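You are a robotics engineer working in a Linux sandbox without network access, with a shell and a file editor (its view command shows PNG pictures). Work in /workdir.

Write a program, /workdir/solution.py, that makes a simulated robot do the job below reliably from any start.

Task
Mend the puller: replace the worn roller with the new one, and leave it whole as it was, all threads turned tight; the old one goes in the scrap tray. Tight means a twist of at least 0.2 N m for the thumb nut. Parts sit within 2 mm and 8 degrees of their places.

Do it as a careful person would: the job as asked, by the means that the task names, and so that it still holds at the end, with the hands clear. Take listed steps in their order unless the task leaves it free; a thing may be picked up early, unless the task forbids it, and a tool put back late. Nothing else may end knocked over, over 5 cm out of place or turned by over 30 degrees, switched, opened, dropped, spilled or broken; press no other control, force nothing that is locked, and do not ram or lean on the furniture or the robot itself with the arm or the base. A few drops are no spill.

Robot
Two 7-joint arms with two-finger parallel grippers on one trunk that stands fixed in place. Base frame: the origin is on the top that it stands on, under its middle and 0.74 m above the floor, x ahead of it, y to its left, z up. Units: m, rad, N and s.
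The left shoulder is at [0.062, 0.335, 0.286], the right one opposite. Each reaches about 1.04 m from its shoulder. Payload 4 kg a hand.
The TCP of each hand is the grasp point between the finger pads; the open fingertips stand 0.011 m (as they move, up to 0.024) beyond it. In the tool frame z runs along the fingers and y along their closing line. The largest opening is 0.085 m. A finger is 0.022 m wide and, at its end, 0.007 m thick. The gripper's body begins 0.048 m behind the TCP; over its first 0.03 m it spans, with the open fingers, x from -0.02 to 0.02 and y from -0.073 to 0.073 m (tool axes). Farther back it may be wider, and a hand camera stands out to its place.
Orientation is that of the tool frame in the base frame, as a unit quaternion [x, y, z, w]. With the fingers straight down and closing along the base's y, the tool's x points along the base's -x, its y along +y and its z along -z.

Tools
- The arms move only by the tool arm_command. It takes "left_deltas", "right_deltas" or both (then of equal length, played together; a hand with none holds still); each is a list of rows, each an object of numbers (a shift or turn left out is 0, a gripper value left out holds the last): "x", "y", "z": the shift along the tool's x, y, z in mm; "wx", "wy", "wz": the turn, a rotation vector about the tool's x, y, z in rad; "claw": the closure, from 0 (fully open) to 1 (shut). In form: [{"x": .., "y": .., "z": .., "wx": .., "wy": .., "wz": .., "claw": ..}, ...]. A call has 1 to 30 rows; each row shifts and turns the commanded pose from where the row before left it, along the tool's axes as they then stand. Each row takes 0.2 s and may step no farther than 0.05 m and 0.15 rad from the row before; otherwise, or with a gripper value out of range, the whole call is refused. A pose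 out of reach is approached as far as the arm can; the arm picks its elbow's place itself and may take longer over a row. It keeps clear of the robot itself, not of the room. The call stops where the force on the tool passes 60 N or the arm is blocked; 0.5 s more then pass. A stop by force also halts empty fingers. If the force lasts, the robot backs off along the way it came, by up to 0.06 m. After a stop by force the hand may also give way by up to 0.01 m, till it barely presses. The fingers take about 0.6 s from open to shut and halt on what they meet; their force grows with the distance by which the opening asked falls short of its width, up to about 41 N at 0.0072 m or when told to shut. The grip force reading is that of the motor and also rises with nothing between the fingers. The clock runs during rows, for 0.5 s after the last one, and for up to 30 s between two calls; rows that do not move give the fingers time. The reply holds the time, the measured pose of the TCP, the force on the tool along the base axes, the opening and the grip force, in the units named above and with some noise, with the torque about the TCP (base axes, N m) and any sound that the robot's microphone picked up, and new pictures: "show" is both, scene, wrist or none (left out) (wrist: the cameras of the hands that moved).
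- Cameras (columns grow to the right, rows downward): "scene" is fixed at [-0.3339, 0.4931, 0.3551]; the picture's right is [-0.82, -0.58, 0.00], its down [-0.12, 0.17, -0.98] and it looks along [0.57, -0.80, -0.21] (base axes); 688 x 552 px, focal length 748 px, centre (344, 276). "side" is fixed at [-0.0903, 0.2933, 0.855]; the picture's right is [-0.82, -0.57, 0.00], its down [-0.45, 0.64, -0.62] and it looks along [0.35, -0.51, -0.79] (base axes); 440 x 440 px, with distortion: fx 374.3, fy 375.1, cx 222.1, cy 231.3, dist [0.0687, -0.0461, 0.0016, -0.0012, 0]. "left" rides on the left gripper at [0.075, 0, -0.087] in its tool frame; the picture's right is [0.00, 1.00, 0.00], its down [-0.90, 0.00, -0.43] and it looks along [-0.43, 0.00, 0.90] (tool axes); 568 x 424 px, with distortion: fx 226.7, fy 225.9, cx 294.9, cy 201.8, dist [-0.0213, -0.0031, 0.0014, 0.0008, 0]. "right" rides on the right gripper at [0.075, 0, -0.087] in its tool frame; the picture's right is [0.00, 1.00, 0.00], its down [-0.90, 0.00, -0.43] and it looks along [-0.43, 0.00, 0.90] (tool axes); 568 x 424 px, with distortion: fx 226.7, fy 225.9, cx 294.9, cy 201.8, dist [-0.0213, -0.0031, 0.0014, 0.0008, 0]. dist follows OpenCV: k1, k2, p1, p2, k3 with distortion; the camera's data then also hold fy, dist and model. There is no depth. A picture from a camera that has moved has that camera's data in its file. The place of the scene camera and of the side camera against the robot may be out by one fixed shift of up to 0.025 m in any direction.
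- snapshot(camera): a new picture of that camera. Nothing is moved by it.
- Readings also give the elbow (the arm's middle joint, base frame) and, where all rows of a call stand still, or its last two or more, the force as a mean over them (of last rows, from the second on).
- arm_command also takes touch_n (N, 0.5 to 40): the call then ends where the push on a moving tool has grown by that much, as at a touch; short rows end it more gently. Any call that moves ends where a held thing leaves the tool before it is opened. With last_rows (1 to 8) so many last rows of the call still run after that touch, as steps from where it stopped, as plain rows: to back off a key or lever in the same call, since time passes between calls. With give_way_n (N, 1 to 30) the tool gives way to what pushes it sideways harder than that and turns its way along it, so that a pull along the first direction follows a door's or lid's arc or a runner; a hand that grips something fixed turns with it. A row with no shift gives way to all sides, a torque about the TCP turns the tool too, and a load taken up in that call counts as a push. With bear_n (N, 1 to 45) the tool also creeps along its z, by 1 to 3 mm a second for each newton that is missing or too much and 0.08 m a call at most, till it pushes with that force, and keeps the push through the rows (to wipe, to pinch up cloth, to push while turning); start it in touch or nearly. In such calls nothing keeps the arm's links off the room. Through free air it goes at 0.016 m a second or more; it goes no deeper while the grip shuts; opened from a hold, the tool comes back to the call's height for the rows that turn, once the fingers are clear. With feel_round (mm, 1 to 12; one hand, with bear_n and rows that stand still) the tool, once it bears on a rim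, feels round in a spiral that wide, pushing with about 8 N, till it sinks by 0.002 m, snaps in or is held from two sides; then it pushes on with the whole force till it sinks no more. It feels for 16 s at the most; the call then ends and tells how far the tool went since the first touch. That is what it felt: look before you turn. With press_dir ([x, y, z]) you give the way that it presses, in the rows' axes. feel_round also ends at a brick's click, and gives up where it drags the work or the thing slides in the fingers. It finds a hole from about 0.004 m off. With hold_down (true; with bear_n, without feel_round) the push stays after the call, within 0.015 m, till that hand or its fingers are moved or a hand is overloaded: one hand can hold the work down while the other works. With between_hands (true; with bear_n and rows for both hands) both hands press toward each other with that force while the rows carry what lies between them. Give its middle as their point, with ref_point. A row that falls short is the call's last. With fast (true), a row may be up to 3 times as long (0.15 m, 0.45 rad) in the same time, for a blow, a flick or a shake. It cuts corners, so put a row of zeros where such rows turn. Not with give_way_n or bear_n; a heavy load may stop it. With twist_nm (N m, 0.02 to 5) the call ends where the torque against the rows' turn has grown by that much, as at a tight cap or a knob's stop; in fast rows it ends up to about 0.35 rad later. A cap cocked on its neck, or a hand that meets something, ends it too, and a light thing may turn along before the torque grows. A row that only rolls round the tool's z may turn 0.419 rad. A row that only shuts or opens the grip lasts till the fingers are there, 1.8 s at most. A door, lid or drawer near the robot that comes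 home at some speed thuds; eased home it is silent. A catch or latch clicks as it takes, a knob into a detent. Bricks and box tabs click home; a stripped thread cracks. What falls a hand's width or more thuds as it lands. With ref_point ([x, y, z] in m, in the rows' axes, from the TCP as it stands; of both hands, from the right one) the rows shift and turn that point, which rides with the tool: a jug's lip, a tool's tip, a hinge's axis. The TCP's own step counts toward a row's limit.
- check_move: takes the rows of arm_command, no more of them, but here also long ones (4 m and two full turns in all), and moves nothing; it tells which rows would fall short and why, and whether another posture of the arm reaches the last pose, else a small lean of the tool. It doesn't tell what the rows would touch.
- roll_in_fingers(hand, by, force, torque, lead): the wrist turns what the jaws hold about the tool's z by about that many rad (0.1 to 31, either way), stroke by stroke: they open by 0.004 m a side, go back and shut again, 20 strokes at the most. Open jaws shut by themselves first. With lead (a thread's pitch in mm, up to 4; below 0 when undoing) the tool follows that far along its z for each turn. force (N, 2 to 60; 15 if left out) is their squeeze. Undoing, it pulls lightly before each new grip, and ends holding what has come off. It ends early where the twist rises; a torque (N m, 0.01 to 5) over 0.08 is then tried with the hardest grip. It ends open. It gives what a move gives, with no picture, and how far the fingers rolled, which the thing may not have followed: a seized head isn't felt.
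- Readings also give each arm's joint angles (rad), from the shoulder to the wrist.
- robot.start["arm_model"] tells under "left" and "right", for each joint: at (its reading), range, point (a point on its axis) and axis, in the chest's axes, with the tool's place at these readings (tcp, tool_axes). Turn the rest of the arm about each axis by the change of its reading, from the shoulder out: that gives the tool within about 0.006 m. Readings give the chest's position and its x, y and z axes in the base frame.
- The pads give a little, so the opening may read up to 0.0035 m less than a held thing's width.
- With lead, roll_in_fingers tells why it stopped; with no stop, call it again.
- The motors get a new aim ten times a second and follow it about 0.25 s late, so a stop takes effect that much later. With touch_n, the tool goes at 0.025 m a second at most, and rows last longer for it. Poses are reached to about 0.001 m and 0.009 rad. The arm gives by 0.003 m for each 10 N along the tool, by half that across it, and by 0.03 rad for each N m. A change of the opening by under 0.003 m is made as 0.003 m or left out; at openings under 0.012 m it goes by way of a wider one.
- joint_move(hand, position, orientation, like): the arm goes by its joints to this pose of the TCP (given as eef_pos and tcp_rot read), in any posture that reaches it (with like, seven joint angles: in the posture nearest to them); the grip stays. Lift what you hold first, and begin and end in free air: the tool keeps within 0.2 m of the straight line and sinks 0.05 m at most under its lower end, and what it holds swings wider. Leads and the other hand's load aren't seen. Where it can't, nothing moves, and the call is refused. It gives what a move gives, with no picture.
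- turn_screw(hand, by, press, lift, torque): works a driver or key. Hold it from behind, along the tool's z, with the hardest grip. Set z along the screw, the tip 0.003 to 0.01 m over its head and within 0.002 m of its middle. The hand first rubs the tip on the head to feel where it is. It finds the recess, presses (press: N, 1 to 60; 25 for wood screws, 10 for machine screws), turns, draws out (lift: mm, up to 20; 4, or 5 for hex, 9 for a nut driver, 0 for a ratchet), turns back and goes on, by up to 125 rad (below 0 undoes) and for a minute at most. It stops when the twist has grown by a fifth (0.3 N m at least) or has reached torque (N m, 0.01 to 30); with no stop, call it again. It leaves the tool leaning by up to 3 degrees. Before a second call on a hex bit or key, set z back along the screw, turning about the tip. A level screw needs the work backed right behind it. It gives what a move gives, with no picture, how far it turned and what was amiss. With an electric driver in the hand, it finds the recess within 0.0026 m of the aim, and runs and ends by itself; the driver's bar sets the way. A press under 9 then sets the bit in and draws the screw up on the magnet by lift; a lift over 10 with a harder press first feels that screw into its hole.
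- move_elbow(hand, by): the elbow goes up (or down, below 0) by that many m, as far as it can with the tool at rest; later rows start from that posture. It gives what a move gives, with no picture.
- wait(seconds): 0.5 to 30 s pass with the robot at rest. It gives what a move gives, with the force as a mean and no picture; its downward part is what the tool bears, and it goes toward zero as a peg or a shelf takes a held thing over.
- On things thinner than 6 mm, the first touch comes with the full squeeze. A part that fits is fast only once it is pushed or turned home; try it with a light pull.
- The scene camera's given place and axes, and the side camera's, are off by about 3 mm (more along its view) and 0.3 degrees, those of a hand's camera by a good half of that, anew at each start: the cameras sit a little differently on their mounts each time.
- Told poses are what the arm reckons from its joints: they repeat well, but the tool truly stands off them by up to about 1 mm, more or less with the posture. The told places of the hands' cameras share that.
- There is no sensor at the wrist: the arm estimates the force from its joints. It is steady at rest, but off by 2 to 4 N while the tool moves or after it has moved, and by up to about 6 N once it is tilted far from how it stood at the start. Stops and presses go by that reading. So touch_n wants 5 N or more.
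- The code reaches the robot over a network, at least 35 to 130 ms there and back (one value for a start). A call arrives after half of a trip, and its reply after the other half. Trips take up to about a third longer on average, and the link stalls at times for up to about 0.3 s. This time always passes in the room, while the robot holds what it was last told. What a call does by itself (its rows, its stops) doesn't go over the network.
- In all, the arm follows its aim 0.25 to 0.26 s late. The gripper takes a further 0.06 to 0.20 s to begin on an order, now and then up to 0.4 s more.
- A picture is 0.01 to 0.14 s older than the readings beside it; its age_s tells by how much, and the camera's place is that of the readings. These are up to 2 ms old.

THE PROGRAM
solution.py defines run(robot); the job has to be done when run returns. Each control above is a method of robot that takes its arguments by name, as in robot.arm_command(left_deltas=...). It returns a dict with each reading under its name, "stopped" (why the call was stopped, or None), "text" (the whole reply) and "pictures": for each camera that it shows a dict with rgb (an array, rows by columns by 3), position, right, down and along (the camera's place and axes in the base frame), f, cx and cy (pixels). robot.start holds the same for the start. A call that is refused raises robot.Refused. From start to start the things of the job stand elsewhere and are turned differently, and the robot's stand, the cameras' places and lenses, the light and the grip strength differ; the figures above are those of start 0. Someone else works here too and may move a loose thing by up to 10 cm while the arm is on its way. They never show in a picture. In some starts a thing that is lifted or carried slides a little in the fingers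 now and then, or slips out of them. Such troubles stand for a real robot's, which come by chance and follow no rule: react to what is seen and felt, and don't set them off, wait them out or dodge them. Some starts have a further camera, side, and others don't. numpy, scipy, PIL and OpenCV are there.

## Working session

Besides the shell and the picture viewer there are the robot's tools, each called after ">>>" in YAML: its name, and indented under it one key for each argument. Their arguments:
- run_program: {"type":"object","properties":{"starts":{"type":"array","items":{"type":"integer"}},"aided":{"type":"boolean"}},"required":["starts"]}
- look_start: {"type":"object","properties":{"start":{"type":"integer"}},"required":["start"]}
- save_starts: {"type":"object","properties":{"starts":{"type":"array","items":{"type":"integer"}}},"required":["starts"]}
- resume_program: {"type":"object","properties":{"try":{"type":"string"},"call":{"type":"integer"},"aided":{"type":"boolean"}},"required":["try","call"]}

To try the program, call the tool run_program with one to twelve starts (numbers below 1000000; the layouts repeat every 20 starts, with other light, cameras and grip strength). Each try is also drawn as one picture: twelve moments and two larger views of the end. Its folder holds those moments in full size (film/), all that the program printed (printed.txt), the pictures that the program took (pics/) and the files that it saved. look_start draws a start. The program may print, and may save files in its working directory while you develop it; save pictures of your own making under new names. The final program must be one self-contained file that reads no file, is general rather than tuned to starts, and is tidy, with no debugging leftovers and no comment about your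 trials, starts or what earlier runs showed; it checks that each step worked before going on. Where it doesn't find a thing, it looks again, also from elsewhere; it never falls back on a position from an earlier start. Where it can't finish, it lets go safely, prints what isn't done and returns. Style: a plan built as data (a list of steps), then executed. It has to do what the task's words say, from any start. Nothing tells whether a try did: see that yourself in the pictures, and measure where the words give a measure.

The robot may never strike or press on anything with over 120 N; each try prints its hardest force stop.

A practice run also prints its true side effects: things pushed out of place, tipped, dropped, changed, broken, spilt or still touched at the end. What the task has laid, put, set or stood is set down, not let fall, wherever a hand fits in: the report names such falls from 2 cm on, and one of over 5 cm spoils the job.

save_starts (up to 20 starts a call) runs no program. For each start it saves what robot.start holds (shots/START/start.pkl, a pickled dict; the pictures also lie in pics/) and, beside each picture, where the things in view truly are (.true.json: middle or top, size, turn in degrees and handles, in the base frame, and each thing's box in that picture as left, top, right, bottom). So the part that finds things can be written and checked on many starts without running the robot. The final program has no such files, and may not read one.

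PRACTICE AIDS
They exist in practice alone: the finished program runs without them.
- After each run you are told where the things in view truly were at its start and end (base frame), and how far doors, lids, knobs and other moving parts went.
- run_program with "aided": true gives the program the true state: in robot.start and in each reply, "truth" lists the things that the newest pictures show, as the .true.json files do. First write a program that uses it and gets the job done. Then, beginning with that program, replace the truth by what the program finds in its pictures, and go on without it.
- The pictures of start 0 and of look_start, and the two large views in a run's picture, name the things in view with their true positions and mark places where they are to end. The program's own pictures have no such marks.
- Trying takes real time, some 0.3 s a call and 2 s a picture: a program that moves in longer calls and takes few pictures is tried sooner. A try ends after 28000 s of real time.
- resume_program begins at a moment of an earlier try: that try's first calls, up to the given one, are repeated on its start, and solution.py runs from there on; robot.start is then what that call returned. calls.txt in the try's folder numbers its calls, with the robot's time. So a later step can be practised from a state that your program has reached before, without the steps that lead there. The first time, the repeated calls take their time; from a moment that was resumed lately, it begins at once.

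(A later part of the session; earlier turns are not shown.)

```bash
cd /workdir && ls && wc -l src/*.py && cat src/a_shapes.py
```

```text
benches.pkl
build.py
drawb.py
ed.py
exp
kin.py
lib0.py
main.py
mast.py
mk_benches.py
mock.py
montage.py
ov.py
pic.py
pics
runs
shots
show.py
solution.py
src
src_014
start0
t_b.py
t_el.py
t_post.py
t_s.py
t_seat.py
v
vis0.py
  246 src/a_shapes.py
  196 src/b_vision.py
  220 src/c_arm.py
  725 src/d_job.py
   88 src/z_dev.py
 1475 total
"""Mend the elastic puller: take it apart, swap the worn roller for the new one, build it up again.

The right arm does all the work and sees with its own camera. Lengths are in m, angles in rad.
"""
from dataclasses import dataclass
from itertools import product

import cv2
import numpy as np
from scipy import ndimage
from scipy.spatial.transform import Rotation

PLAN = [
    ("make_room",),
    ("survey",),
    ("measure_puller",),
    ("reserve_room", "gear cover"),
    ("reserve_room", "bearing plate"),
    ("unscrew", "right thumb nut"),
    ("take_off", "right thumb nut"),
    ("unscrew", "left thumb nut"),
    ("take_off", "left thumb nut"),
    ("take_off", "gear cover"),
    ("take_off", "right spacer"),
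    ("take_off", "left spacer"),
    ("take_off", "small gear"),
    ("take_off", "large gear"),
    ("take_off", "bearing plate"),
    ("scrap", "worn roller"),
    ("put_on", "new roller"),
    ("put_on", "bearing plate"),
    ("put_on", "large gear"),
    ("put_on", "small gear"),
    ("put_on", "left spacer"),
    ("put_on", "right spacer"),
    ("put_on", "gear cover"),
    ("put_on", "left thumb nut"),
    ("screw_tight", "left thumb nut"),
    ("put_on", "right thumb nut"),
    ("screw_tight", "right thumb nut"),
    ("check_work",),
    ("withdraw",),
]
ATTEMPTS = 10


class Trouble(Exception):
    """A step cannot go on as planned."""


class NoRoom(Trouble):
    """The hand cannot get to a place."""


# ---------------------------------------------------------------- the things

SAMPLES = (np.arange(9) + 0.5) / 9
LYING, UPSIDE_DOWN = np.pi / 2, np.pi


def turned(angle):
    return Rotation.from_euler("z", angle).as_matrix()


def wrapped(angle):
    return (angle + np.pi) % (2 * np.pi) - np.pi


def ring(radius, pieces, z=0.0, y=0.0):
    """A circular edge, as an array [piece, sample, point or outward normal, xyz]."""
    angle = (np.arange(pieces)[:, None] + SAMPLES) * 2 * np.pi / pieces
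    normal = np.stack([np.cos(angle), np.sin(angle), 0 * angle], -1)
    return np.stack([normal * radius + [0, y, z], normal], -2)


def rectangle(half_x, half_y, z=0.0, x=0.0, corner=0.002):
    """The four edges of a rectangle without its corners, in the form that ring gives."""
    sides = []
    for normal in np.array([[1.0, 0, 0], [-1, 0, 0], [0, 1, 0], [0, -1, 0]]):
        out, half = (half_x, half_y - corner) if normal[0] else (half_y, half_x - corner)
        pieces = round(half / 0.004)
        along = ((np.arange(pieces)[:, None] + SAMPLES) / pieces * 2 - 1) * half
        points = normal * out + along[..., None] * np.cross([0, 0, 1], normal) + [x, 0, z]
        sides.append(np.stack([points, np.broadcast_to(normal, points.shape)], -2))
    return np.concatenate(sides)


def placed(edges, position, axes):
    moved = edges @ axes.T
    moved[..., 0, :] += position
    return moved


@dataclass
class Place:
    """Where a thing is: the point over its middle at its greatest height, its heading, and its tilt about its y."""
    top: np.ndarray
    heading: float = 0.0
    tilt: float = 0.0

    @property
    def axes(self):
        return Rotation.from_euler("ZY", [self.heading, self.tilt]).as_matrix()


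@dataclass
class Kind:
    """What a thing looks like. Its own frame has its origin in the middle of its top face."""
    width: float
    length: float
    height: float
    depth: float        # how far the fingertips reach down its sides
    edges: np.ndarray   # the edges of its top face
    tint: tuple         # ranges of log(red / green), log(green / blue) and brightness
    blur: float = 0.3   # in pixels; teeth make a soft outline
    hub: tuple = None   # radius and height of a narrower foot

    @property
    def round(self):
        return self.width == self.length

    @property
    def tumbles(self):
        """Whether it may come to lie on its side and be found by its colour."""
        return self.round and self.tint != PALE

    @property
    def radius(self):
        return np.linalg.norm(self.edges[..., 0, :2], axis=-1).max()

    @property
    def face(self):
        """Lines on its top face, between the outline and the bore."""
        if self.round:
            return np.concatenate([ring(share * self.width, 3) for share in (0.28, 0.35, 0.42)])
        return np.concatenate([rectangle(self.width / 2 - gap, self.length / 2 - gap) for gap in (0.003, 0.012)])

    @property
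    def hull(self):
        """Points on its outline, at the top and at the foot."""
        outline = ring(self.width / 2, 16) if self.round else rectangle(self.width / 2, self.length / 2, corner=0)
        return np.concatenate([outline[:, 4, 0], outline[:, 4, 0] - [0, 0, self.height]])

    def tall(self, tilt):
        return self.width if tilt == LYING else self.height

    def origin(self, place):
        return place.top - [0, 0, self.tall(place.tilt) / 2] + place.axes[:, 2] * self.height / 2

    def edges_from(self, eye):
        """The edges of a round part that show from a point in its own frame."""
        step = self.hub[1] - self.height if self.hub else -self.height
        cylinders, edges = [(self.radius, 0.0, step)], []
        if eye[2] > 0:
            edges.append(self.edges[np.linalg.norm(self.edges[:, 4, 0, :2], axis=1) < 0.7 * self.radius])
        elif eye[2] < -self.height:
            edges.append(ring(BORE, 8, -self.height))
        if self.hub and eye[2] < step:
            cylinders.append((self.hub[0], step, -self.height))
        for radius, upper, lower in cylinders:
            for z, faces_eye in ((upper, upper == 0 and eye[2] > 0), (lower, eye[2] < lower)):
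                rim = ring(radius, 16, z)
                edges.append(rim[faces_eye | (rim[:, 4, 1] @ eye > radius)])
            if np.hypot(*eye[:2]) > 2 * radius:
                for side in (-1, 1):
                    normal = turned(np.arctan2(eye[1], eye[0]) + side * np.arccos(radius / np.hypot(*eye[:2])))[:, 0]
                    pieces = round((upper - lower) / 0.004)
                    z = lower + (np.arange(pieces)[:, None] + SAMPLES) / pieces * (upper - lower)
                    points = normal * radius + z[..., None] * [0, 0, 1]
                    edges.append(np.stack([points, np.broadcast_to(normal, points.shape)], -2))
        return np.concatenate(edges)

    def block(self, place, margin=0.0):
        """It as a block with rounded corners: x, y, heading, half sizes, corner radius, top."""
        sizes = (0, 0, self.width / 2 + margin) if self.round else (self.width / 2, self.length / 2, margin)
        return (*place.top[:2], place.heading, *sizes, place.top[2])


GREEN = ((-2.0, -0.2), (0.1, 2.0), (25, 255))
ORANGE = ((0.35, 1.3), (0.3, 2.5), (50, 255))
RED = ((0.55, 3.0), (-0.7, 0.3), (20, 255))
BRASS = ((-0.15, 0.55), (0.1, 3.0), (20, 255))
BROWN = ((0.1, 0.6), (-0.05, 0.5), (15, 130))
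BLACK = ((-0.3, 0.3), (-0.3, 0.3), (0, 85))
PALE = ((-0.15, 0.2), (-0.15, 0.3), (55, 255))

BORE = 0.0043
STUDS = (-0.060, 0.060)     # along the puller, from the middle of its cover
WHEEL_SHAFT, ROLLER_SHAFT = -0.017, 0.015
STUD_TOP, SHAFT_TOP, BASE_TOP = 0.0885, 0.0726, 0.014
THREAD_PITCH, THREAD_LENGTH = 0.00125, 0.0077
TRAY_FLOOR = 0.004

ROLLER_EDGES = np.concatenate([ring(0.018, 16), ring(0.008, 12), ring(BORE, 8)])
PLATE_EDGES = np.concatenate(
    [rectangle(0.022, 0.074)] + [ring(BORE, 6, y=y) for y in (*STUDS, WHEEL_SHAFT, ROLLER_SHAFT)])
NUT_EDGES = np.concatenate([ring(0.0135, 16, -0.0007), ring(0.0045, 8)])

NUT = Kind(0.026, 0.026, 0.015, 0.012, NUT_EDGES, BRASS, hub=(0.008, 0.0045))
SPACER = Kind(0.0155, 0.0155, 0.014, 0.011, np.concatenate([ring(0.0076, 12), ring(BORE, 8)]), BLACK)
SMALL_GEAR = Kind(0.026, 0.026, 0.010, 0.008, np.concatenate([ring(0.0135, 10), ring(BORE, 8)]), BRASS, 1.3)
LARGE_GEAR = Kind(0.036, 0.036, 0.010, 0.008, np.concatenate([ring(0.0185, 10), ring(BORE, 8)]), PALE, 1.3)
COVER = Kind(0.044, 0.148, 0.008, 0.0065, PLATE_EDGES, GREEN)
BEARING_PLATE = Kind(0.044, 0.148, 0.008, 0.0065, PLATE_EDGES, PALE)
WORN_ROLLER = Kind(0.036, 0.036, 0.030, 0.013, ROLLER_EDGES, BROWN)
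NEW_ROLLER = Kind(0.036, 0.036, 0.030, 0.018, ROLLER_EDGES, ORANGE)
TRAY = Kind(0.090, 0.110, 0.028, 0.0, rectangle(0.045, 0.055, corner=0.008), RED)

# Each part's kind, and its seat: how far along the puller, and the height of its top.
PARTS = {
    "right thumb nut": (NUT, STUDS[0], 0.090),
    "left thumb nut": (NUT, STUDS[1], 0.090),
    "gear cover": (COVER, 0.0, 0.075),
    "right spacer": (SPACER, STUDS[0], 0.067),
    "left spacer": (SPACER, STUDS[1], 0.067),
    "small gear": (SMALL_GEAR, WHEEL_SHAFT, 0.063),
    "large gear": (LARGE_GEAR, ROLLER_SHAFT, 0.063),
    "bearing plate": (BEARING_PLATE, 0.0, 0.053),
    "worn roller": (WORN_ROLLER, ROLLER_SHAFT, 0.044),
    "new roller": (NEW_ROLLER, ROLLER_SHAFT, 0.044),
}
KINDS = {name: kind for name, (kind, _, _) in PARTS.items()} | {"scrap tray": TRAY}


def whole_puller_edges():
    """The edges that show on the whole puller from above; its frame stands on the table under the cover."""
    cover = rectangle(0.022, 0.074, 0.075)
    base = rectangle(0.065, 0.080, BASE_TOP, x=0.035)[::2]
    edges = [cover[abs(cover[:, 4, 0, 0]) > 0.012], base[base[:, 4, 0, 0] > 0.035]]
    edges += [ring(BORE, 6, 0.075, y) for y in (WHEEL_SHAFT, ROLLER_SHAFT)]
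    edges += [ring(0.0135, 12, 0.0893, y) for y in STUDS] + [ring(0.0032, 6, STUD_TOP, y) for y in STUDS]
    return np.concatenate(edges)


# The puller's fixed pieces and the tray as blocks: x, y, half sizes, top.
PULLER_BLOCKS = [(0.035, 0.0, 0.065, 0.080, BASE_TOP), (0.035, 0.0, 0.013, 0.106, 0.008),
                 (0.070, 0.015, 0.022, 0.022, 0.062), (0.0, WHEEL_SHAFT, 0.013, 0.013, 0.044),
                 (0.0, 0.0, 0.004, 0.021, SHAFT_TOP)] + [(0.0, y, 0.007, 0.007, STUD_TOP) for y in STUDS]

TRAY_BLOCKS = [(0.0, 0.0, 0.045, 0.055, TRAY_FLOOR)] + [(x, 0.0, 0.002, 0.055, TRAY.height) for x in (-0.043, 0.043)]
TRAY_BLOCKS += [(0.0, y, 0.045, 0.002, TRAY.height) for y in (-0.053, 0.053)]


def pieces_as_blocks(pieces, place):
    return [(*(place.top + turned(place.heading) @ [x, y, 0])[:2], place.heading, half_x, half_y, 0, top)
            for x, y, half_x, half_y, top in pieces]
```

```bash
cd /workdir && cat src/b_vision.py
```

```text
# ---------------------------------------------------------------- seeing

CAMERA_PLACE = np.array([0.075, 0.0, -0.0876])
CAMERA_AXES = Rotation.from_rotvec([-0.349, -0.349, 1.543]).as_matrix()


class View:
    """A picture of the hand's camera. mount is how the camera sits off its drawing: a shift and a turn."""

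    def __init__(self, picture, tcp, mount):
        self.rgb = np.asarray(picture["rgb"], np.float32)
        self.focal = np.array([picture["f"], picture.get("fy", picture["f"])])
        self.centre = np.array([picture["cx"], picture["cy"]]) - 0.5
        self.dist = picture.get("dist", [0.0] * 5)
        told = Rotation.from_matrix(np.column_stack([picture[key] for key in ("right", "down", "along")]))
        self.tcp, self.tool = tcp, told.as_matrix() @ CAMERA_AXES.T
        self.mounted(mount)

    def mounted(self, mount):
        self.eye = self.tcp + self.tool @ (CAMERA_PLACE + mount[:3])
        self.axes = self.tool @ CAMERA_AXES @ Rotation.from_rotvec(mount[3:]).as_matrix()
        return self

    def project(self, points):
        """Pixels of points in the base frame; those far out of sight go to (-9, -9)."""
        x, y, z = np.moveaxis((points - self.eye) @ self.axes, -1, 0)
        in_front = np.hypot(x, y) < 1.9 * z
        x, y = x / np.where(in_front, z, 1), y / np.where(in_front, z, 1)
        k1, k2, p1, p2, k3 = self.dist
        r = x * x + y * y
        gain = 1 + r * (k1 + r * (k2 + r * k3))
        bent = np.stack([x * gain + 2 * p1 * x * y + p2 * (r + 2 * x * x),
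                         y * gain + 2 * p2 * x * y + p1 * (r + 2 * y * y)], -1)
        return np.where(in_front[..., None], bent * self.focal + self.centre, -9.0)

    def shows(self, pixels):
        return ((pixels > 3) & (pixels < np.array(self.rgb.shape[1::-1]) - 4)).all(-1)

    def sample(self, pixels):
        flat = pixels.reshape(-1, pixels.shape[-2], 2).astype(np.float32)
        colours = cv2.remap(self.rgb, flat, None, cv2.INTER_CUBIC, borderMode=cv2.BORDER_REPLICATE)
        return colours.reshape(*pixels.shape[:-1], 3).clip(0, 255)

    def bare_table(self, points):
        """Which points of the table top show bare: they lie in the largest calm grey area of the picture."""
        tone = np.log(cv2.GaussianBlur(self.rgb, (0, 0), 1.0) + 20)
        slope = np.hypot(cv2.Sobel(tone, -1, 1, 0), cv2.Sobel(tone, -1, 0, 1)).max(-1) / 8
        grey = (np.ptp(tone, axis=-1) < 0.2) & (tone.mean(-1) > np.log(75))
        areas, _ = ndimage.label(ndimage.binary_erosion(grey & (slope < 0.022), iterations=2, border_value=1))
        largest = 1 + np.bincount(areas.ravel(), minlength=2)[1:].argmax()
        table = ndimage.binary_dilation(areas == largest, iterations=3)
        islands, count = ndimage.label(~table)
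        each = np.arange(1, count + 1)
        stain = ((ndimage.maximum(slope, islands, each) < 0.09) & (ndimage.sum(~grey, islands, each) < 3)
                 & (ndimage.sum(~table, islands, each) < 1500))
        table |= np.r_[False, stain][islands]
        pixels = self.project(points)
        shown = self.shows(pixels)
        column, row = np.moveaxis(np.rint(pixels * shown[..., None]).astype(int), -1, 0)
        return shown & table[row, column]


def tinted(colours, tint):
    red, green, blue = np.moveaxis(np.log(colours + 4), -1, 0)
    measures = (red - green, green - blue, colours.mean(-1))
    return np.all([(low <= value) & (value <= high) for value, (low, high) in zip(measures, tint)], axis=0)


def grid(around, count, step, floor):
    """Points on a square round a place, raised by the height of the floor under each."""
    ticks = np.arange(-count, count + 1) * step
    points = np.stack([*np.meshgrid(ticks, ticks, indexing="ij"), np.zeros((len(ticks),) * 2)], -1) + around
    if floor:
        points[..., 2] += floor(points)
    return points


def patches(view, kind, around, span, allowed, floor, hidden):
    """Places with a patch of a round part's colour and size, however it lies, best first.

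    The rows that show the hand are left out, and so are the things whose corners hidden holds.
    """
    step, size = 0.001, np.sqrt(kind.width * (kind.width + kind.height) / 2)
    points = grid(around * [1, 1, 0] + [0, 0, (kind.width + kind.height) / 4], int(span / step), step, floor)
    pixels = view.project(points)
    mask = tinted(cv2.GaussianBlur(view.rgb, (0, 0), 0.7), kind.tint).astype(np.float32)
    for corners in map(view.project, hidden):
        if view.shows(corners).any():
            cv2.fillConvexPoly(mask, cv2.convexHull(corners[(corners != -9).all(1)].astype(np.int32)), 0.0)
    mask[int(view.project(view.tcp + view.tool @ [0.013, 0, 0.025])[1]):] = 0
    tint = cv2.remap(mask, pixels.astype(np.float32), None, cv2.INTER_LINEAR) * view.shows(pixels)
    near, wide = (cv2.GaussianBlur(tint, (0, 0), share * size / step) for share in (0.3, 0.7))
    score = 2.2 * (near - wide) * allowed(points)
    peaks = (score == ndimage.maximum_filter(score, int(size / step))) & (score > 0.45)
    return points[peaks][np.argsort(-score[peaks])]


def match(view, kind, around, span, allowed, headings, step, floor=None):
    """Search for the top of an upright thing, by its edges and its colour. Gives a score and a Place."""
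    reach = int(kind.radius / step) + 2
    points = grid(around, int(span / step) + reach, step, floor)
    pixels = view.project(points)
    shown = view.shows(pixels)
    colours = cv2.GaussianBlur(view.sample(pixels), (0, 0), max(0.8, 0.0009 / step))
    tone = np.log(colours + 20)
    slope = (cv2.Sobel(tone, -1, 0, 1) + 1j * cv2.Sobel(tone, -1, 1, 0)) / 8
    energy = (abs(slope) ** 2).mean(-1).astype(np.float32) + 1e-9
    sharp = np.clip(2 * (1 - 0.8 * cv2.GaussianBlur(energy, (0, 0), 3) / energy), 0, 1)
    # Squaring a slope doubles its angle, so that dark-to-light and light-to-dark count alike.
    lines = (slope ** 2).mean(-1) / (energy + 0.015 ** 2) * sharp * shown
    layers = [layer.astype(np.float32) for layer in (lines.real, lines.imag, tinted(colours, kind.tint) & shown)]
    valid = np.zeros(shown.shape, bool)
    valid[reach:-reach, reach:-reach] = allowed(points[reach:-reach, reach:-reach])
    best = (0.0, None)
    for heading in headings:
        edges = placed(kind.edges, 0, turned(heading)).reshape(-1, 2, 3)
        face = placed(kind.face, 0, turned(heading)).reshape(-1, 2, 3)
        normals = (edges[:, 1, 0] + 1j * edges[:, 1, 1]) ** 2
        responses = []
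        for layer, spots, weights in zip(layers, (edges, edges, face), (normals.real, normals.imag, 1.0)):
            kernel = np.zeros((2 * reach + 1,) * 2, np.float32)
            np.add.at(kernel, tuple(np.rint(spots[:, 0, :2] / step).astype(int).T + reach), weights / len(spots))
            responses.append(cv2.filter2D(layer, -1, kernel))
        score = (responses[0] + responses[1]) * np.clip(responses[2] / 0.7, 0, 1) ** 2 * valid
        peak = np.unravel_index(score.argmax(), score.shape)
        if score[peak] > best[0]:
            best = (float(score[peak]), Place(points[peak], heading))
    return best


def nearest_edges(view, edges, reach, blur):
    """For each piece of edge, the colour step nearest to it in the picture: pixels, normals and a weight."""
    pixels = view.project(edges[..., 0, :])
    normals = np.gradient(pixels, axis=1)[..., ::-1] * [1, -1]
    normals /= np.linalg.norm(normals, axis=-1, keepdims=True) + 1e-9
    shifts = np.arange(-reach - 3, reach + 3.01, 0.25)
    profile = view.sample(pixels[:, :, None] + normals[:, :, None] * shifts[:, None]).mean(1)
    profile = ndimage.gaussian_filter1d(profile, blur / 0.25, axis=1, mode="nearest")[:, 8:-8]
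    steps = np.linalg.norm(profile[:, 4:] - profile[:, :-4], axis=-1) / (profile[:, 2:-2].mean(-1) + 30)
    shifts = shifts[11:-11]
    before, here, after = steps[:, :-2], steps[:, 1:-1], steps[:, 2:]
    peaks = (here >= before) & (here > after)
    best = np.arange(len(edges)), np.argmax(peaks * np.sqrt(here) * np.exp(-0.5 * (shifts / reach) ** 2), 1)
    fine = (before - after)[best] / (2 * (before - 2 * here + after)[best] - 1e-9)
    shift = shifts[best[1]] + 0.25 * np.clip(fine, -1, 1)
    weights = peaks[best] * view.shows(pixels).all(1) * np.minimum(1, here[best] / 0.15)
    return pixels + normals * shift[:, None, None], normals, weights


def fit(scene, guess, doubt, reaches=(3, 2, 1.5, 1.5), blur=0.3):
    """Adjust the numbers in guess, each within about its doubt, till the model's edges lie on the pictures' edges.

    scene(numbers) gives pairs of a view and the edges in it. Gives the numbers and the share of edges met.
    """
    guess, doubt, change = np.array(guess, float), np.array(doubt), np.zeros(len(guess))
    for reach in reaches:
        found = [nearest_edges(view, edges, reach, blur) for view, edges in scene(guess + change * doubt)]
        strength = np.concatenate([weights for _, _, weights in found])

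        def misses(trial):
            pairs = zip(scene(guess + trial * doubt), found)
            return np.concatenate([((view.project(edges[..., 0, :]) - aims) * normals).sum(-1).mean(1)
                                   for (view, edges), (aims, normals, _) in pairs])

        for _ in range(4):
            miss = misses(change)
            slopes = np.column_stack([misses(change + 1e-3 * unit) - miss for unit in np.eye(len(guess))]) / 1e-3
            weighted = slopes.T * (4 * strength / (1 + (miss / (0.3 * reach)) ** 2))
            change -= np.linalg.solve(weighted @ slopes + np.eye(len(guess)), weighted @ miss + change)
    return guess + change * doubt, float(np.mean(strength * (abs(misses(change)) < 0.8)))



def posture(views, kind, foot):
    """How a round part stands or lies on the point foot, by its edges in some views: the share met and a Place."""
    def trial(place):
        for reaches in ((7, 5, 3), (2, 1.5)):
            shapes = [kind.edges_from((view.eye - kind.origin(place)) @ place.axes) for view in views]

            def at(numbers):
                return Place(np.array([*numbers[:2], place.top[2]]), numbers[2], place.tilt)

            def scene(numbers):
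                there = at(numbers)
                return [(view, placed(edges, kind.origin(there), there.axes)) for view, edges in zip(views, shapes)]

            doubt = [0.003, 0.003, 0.3 if place.tilt == LYING else 1e-6]
            numbers, share = fit(scene, [*place.top[:2], place.heading], doubt, reaches, kind.blur)
            place = at(numbers)
        return (share - 0.35) * sum(map(len, shapes)), share, place

    ways = [(0.0, 0.0)] + [(heading, LYING) for heading in np.arange(0, 6.2 if kind.hub else 3.1, np.pi / 6)]
    ways += [(0.0, UPSIDE_DOWN)] if kind.hub else []
    results = [trial(Place(foot + [0, 0, kind.tall(tilt)], heading, tilt)) for heading, tilt in ways]
    return max(results, key=lambda result: result[0])[1:]
```

```bash
cd /workdir && cat src/c_arm.py
```

```text
# ---------------------------------------------------------------- moving
# A pose is [x, y, z, yaw, lean]: the fingers point down, turned by yaw and leant about their closing line.

FULL_OPENING, FINGER_WIDTH = 0.0853, 0.022
WRIST_OFFSET, UPPER_ARM, FOREARM = 0.309, 0.4208, 0.3143
UP = np.array([0, 0, 1.0, 0, 0])
MAST = [(0, 0, 0, 0, 0, 0.055, 0.1), (-0.035, 0, 0, 0.09, 0.03, 0, 0.135), (-0.12, 0, 0, 0.1, 0, 0.025, 0.7)]


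def tool_axes(poses):
    angles = np.asarray(poses)[..., 3:] + [0, np.pi]
    return Rotation.from_euler("ZY", angles.reshape(-1, 2)).as_matrix().reshape(*angles.shape[:-1], 3, 3)


def fingertip(opening):
    """How far the fingertips stand beyond the TCP; they swing forward as they close."""
    return 0.93 * np.sqrt(0.05714 ** 2 - (opening / 2 - 0.0049) ** 2) - 0.029


def hand_balls(opening):
    """The hand as balls in the tool's frame: x, y, z and radius."""
    half, tip = opening / 2, fingertip(opening)
    balls = [(x, half + 0.0035, tip - back, 0.005) for x in (-0.007, 0, 0.007) for back in (0.005, 0.015, 0.026)]
    balls += [(0, half + 0.008, tip - 0.044, 0.015), (0, half / 2 + 0.030, -0.052, 0.019), (0, 0.05, -0.072, 0.021)]
    balls += [(x, -y, z, radius) for x, y, z, radius in balls]
    balls += [(0, 0, -0.075, 0.025), (0, 0, -0.11, 0.042)] + [(0, 0, z, 0.048) for z in (-0.16, -0.21, -0.26, -0.31)]
    return np.array(balls + [(0.082, 0, -0.1, 0.028), (0.05, 0, -0.12, 0.02)])


class Arm:
    """One arm. It keeps track of the commanded pose, which rows are relative to and which is not told."""

    def __init__(self, robot, hand):
        self.robot, self.hand = robot, hand
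        joints = np.array(robot.start["arm_model"][hand]["point"]) + robot.start["chest position"]
        self.shoulder = np.array([*joints[0, :2], joints[1, 2]])
        self.read(robot.start)
        self.restart()

    def read(self, reply):
        self.reply = reply
        self.tcp = np.array(reply[f"{self.hand}_eef_pos"])
        self.axes = Rotation.from_quat(reply[f"{self.hand}_tcp_rot"]).as_matrix()
        self.opening = reply[f"{self.hand}_opening"]
        self.twist = reply[f"{self.hand}_moment"][2]

    def restart(self):
        """Take the measured pose for the commanded one, as the robot does after a stop."""
        self.aim, self.aim_axes = self.tcp.copy(), self.axes.copy()
        yaw = np.arctan2(-self.axes[0, 1], self.axes[1, 1])
        self.pose = np.array([*self.tcp, yaw, np.arctan2(self.axes[2, 0], -self.axes[2, 2])])
        _, last_joint = self.wrist(self.pose)
        self.pose[3] += wrapped(last_joint) - last_joint

    def call(self, control, **arguments):
        try:
            return getattr(self.robot, control)(**arguments)
        except self.robot.Refused as refusal:
            raise Trouble(f"{control} was refused: {refusal}") from refusal

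    def send(self, rows, **options):
        """Play rows, in as many calls as they need. Tells whether they were stopped."""
        for first in range(0, len(rows), 30):
            self.read(self.call("arm_command", **{f"{self.hand}_deltas": rows[first:first + 30]}, **options))
            if self.reply["stopped"]:
                self.restart()
                return True
        return False

    def rows(self, way, step=0.04, turn=0.14):
        """Rows through the poses of way, and where they leave the commanded pose. Shifts count in 0.1 mm."""
        rows, start, position, axes = [], self.pose, self.aim, self.aim_axes
        for end in way:
            count = int(max(np.linalg.norm((end - start)[:3]) / step, np.linalg.norm((end - start)[3:]) / turn)) + 1
            for pose in np.linspace(start, end, count + 1)[1:]:
                shift = np.round(1000 * (pose[:3] - position) @ axes, 1)
                rotation = np.round(Rotation.from_matrix(axes.T @ tool_axes(pose)).as_rotvec(), 3)
                rows.append(dict(zip(("x", "y", "z", "wx", "wy", "wz"), map(float, (*shift, *rotation)))))
                position, axes = position + axes @ shift / 1000, axes @ Rotation.from_rotvec(rotation).as_matrix()
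            start = end
        return rows, position, axes

    def push(self, pose, step=0.04, **options):
        """Go straight to a pose where something may be in the way. Tells whether the move was stopped."""
        rows, position, axes = self.rows([pose], step)
        if self.send(rows, **options):
            return True
        self.pose, self.aim, self.aim_axes = pose.copy(), position, axes
        return False

    def move(self, pose, step=0.04, **options):
        """Go straight to a pose through free air, and check that the tool is there."""
        if self.push(pose, step, **options):
            raise Trouble(self.reply["stopped"])
        turn = Rotation.from_matrix(self.axes @ self.aim_axes.T).as_rotvec()
        if np.linalg.norm(self.tcp - self.aim) > 0.004 or np.linalg.norm(turn) > 0.04:
            self.restart()
            raise Trouble("the arm fell short")
        self.aim = self.aim + 0.25 * (self.tcp - self.aim)
        self.aim_axes = Rotation.from_rotvec(0.25 * turn).as_matrix() @ self.aim_axes

    def roll(self, angle, opening=None, before=0.0, after=0.0, rate=0.4, **options):
        """Set the fingers, turn about the vertical, and rise before and after that. Tells whether it was stopped."""
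        count = int(abs(angle) / rate) + 1
        turn, before, after = round(-angle / count, 3), round(before, 4), round(after, 4)
        rows = [] if opening is None else [{"claw": 1 - opening / FULL_OPENING}]
        rows += [{"z": -1000 * before}] * bool(before) + [{"wz": turn}] * count + [{"z": -1000 * after}] * bool(after)
        if self.send(rows, **options):
            return True
        self.pose = self.pose + [0, 0, before + after, -turn * count, 0]
        self.aim = self.aim - self.aim_axes[:, 2] * (before + after)
        self.aim_axes = self.aim_axes @ turned(turn * count)
        return False

    def feel_round(self):
        """Bear down on what is held and feel round till it sinks."""
        self.send([{"x": 0.0}] * 3, bear_n=12, feel_round=2)
        self.restart()

    def fingers(self, opening):
        self.send([{"claw": float(np.clip(1 - opening / FULL_OPENING, 0, 1))}])

    def view(self, mount):
        self.send([{"x": 0.0}], show="wrist")
        return View(self.reply["pictures"][self.hand], self.tcp, mount)

    def wrist(self, poses):
        """From the shoulder to the wrist, and the last joint's angle with the elbow on top."""
        arm = poses[..., :3] - WRIST_OFFSET * tool_axes(poses)[..., 2] - self.shoulder
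        return arm, poses[..., 3] + np.pi - np.arctan2(arm[..., 1], arm[..., 0])

    def reaches(self, poses):
        arm, last_joint = self.wrist(poses)
        length = np.linalg.norm(arm, axis=-1)
        return (length > 0.255) & (length < 0.715) & (abs(last_joint) < 2.45) & (np.hypot(*arm[..., :2].T).T > 0.15)

    def can_follow(self, way):
        rows, _, _ = self.rows(way, step=0.12, turn=0.5)
        return "short" not in self.call("check_move", **{f"{self.hand}_deltas": rows[:30]})["text"]

    def unfold(self, pose):
        """Go to an upright pose by the joints, into the posture with the elbow on top."""
        (x, y, z), last_joint = self.wrist(pose)
        elbow = np.arccos((x * x + y * y + z * z - UPPER_ARM ** 2 - FOREARM ** 2) / (2 * UPPER_ARM * FOREARM))
        lift = np.arctan2(np.hypot(x, y), z) - np.arctan2(FOREARM * np.sin(elbow), UPPER_ARM + FOREARM * np.cos(elbow))
        side = -np.sign(self.shoulder[1])
        like = [side * np.arctan2(y, x), lift, 0, elbow, 0, np.pi - lift - elbow, side * wrapped(last_joint)]
        self.read(self.call("joint_move", hand=self.hand, position=pose[:3].tolist(), like=np.array(like).tolist(),
                            orientation=Rotation.from_matrix(tool_axes(pose)).as_quat().tolist()))
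        self.restart()
        if np.linalg.norm(self.tcp - pose[:3]) > 0.01:
            raise Trouble(f"the {self.hand} arm did not get to its place")


class Bench:
    """What is known of the table: where it is bare, where the things are, and how much room they leave."""

    CELL, CORNER = 0.003, np.array([-0.1, -0.55])

    def __init__(self, working_shoulder, idle_shoulder):
        ticks = [self.CORNER[axis] + self.CELL * np.arange(count) for axis, count in enumerate((267, 350))]
        self.points = np.stack([*np.meshgrid(*ticks, indexing="ij"), np.zeros((267, 350))], -1)
        self.bare = np.zeros((267, 350), bool)
        self.gap = None     # signed distance to whatever is neither bare table nor a known thing
        self.robot = [(*working_shoulder[:2], 0, 0, 0, 0.052, 0.4), (*idle_shoulder[:2], 0, 0, 0, 0.066, 0.6), *MAST]
        self.puller = None
        self.places = {}

    def at(self, layer, points):
        cells = np.rint((points[..., :2] - self.CORNER) / self.CELL).astype(int).clip(0, np.array(layer.shape) - 1)
        return layer[cells[..., 0], cells[..., 1]]

    def enclosed(self):
        """The bare table together with whatever stands within it."""
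        radius = 0.1 / self.CELL
        return ndimage.distance_transform_edt(ndimage.distance_transform_edt(~self.bare) < radius) > radius - 1

    def on_puller(self, x, y, z):
        return self.puller.top + turned(self.puller.heading) @ [x, y, z]

    def blocks(self, without=()):
        """The robot, the puller and the known things as blocks."""
        blocks = list(self.robot) + pieces_as_blocks(PULLER_BLOCKS, self.puller)
        for name, place in self.places.items():
            if name not in without:
                blocks += [KINDS[name].block(place)] if name in PARTS else pieces_as_blocks(TRAY_BLOCKS, place)
        return np.array(blocks)

    def floor(self, points, without=()):
        """The height of the broad known thing under each point, or of the table."""
        blocks = self.blocks(without)
        blocks = blocks[(blocks[:, 3:5].min(1) > 0.02) & (blocks[:, 6] < STUD_TOP)]
        return ((self.beside(blocks, points) < 0.002) * blocks[:, 6]).max(-1)

    @staticmethod
    def beside(blocks, points):
        """The level distance from each point to each block."""
        x, y, heading, half_x, half_y, corner, _ = blocks.T
        offset = ((points[..., :1] - x) + 1j * (points[..., 1:2] - y)) * np.exp(-1j * heading)
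        out_x, out_y = abs(offset.real) - half_x, abs(offset.imag) - half_y
        return np.hypot(out_x.clip(0), out_y.clip(0)) + np.maximum(out_x, out_y).clip(None, 0) - corner

    def map_strangers(self):
        """Whatever is not bare table, nor a known thing or its shadow, is to be kept clear of."""
        strange = ~self.bare & (self.beside(self.blocks(), self.points).min(-1) > 0.03)
        strange = ndimage.binary_opening(strange, iterations=6)
        self.gap = self.CELL * (ndimage.distance_transform_edt(~strange) - ndimage.distance_transform_edt(strange))

    def room(self, poses, balls, without=()):
        """The least distance between anything on the table and balls that ride on the tool, for each pose."""
        points = poses[:, None, :3] + balls[:, :3] @ tool_axes(poses).swapaxes(1, 2)
        height, blocks = points[..., 2], self.blocks(without)
        beside, above = self.beside(blocks, points), height[..., None] - blocks[:, 6]
        known = np.where((beside > 0) & (above > 0), np.hypot(beside, above), np.maximum(beside, above)).min(-1)
        # Strange things are taken to be 0.11 m high at their edge and to rise steeply from there, up to 0.28 m.
        strange = np.maximum(self.at(self.gap, points) + (height - 0.11).clip(0) / 2, height - 0.28)
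        table = np.where(balls[:, 3] > 0.01, height, np.inf)
        return (np.minimum(np.minimum(known, strange), table) - balls[:, 3]).min(-1)
```

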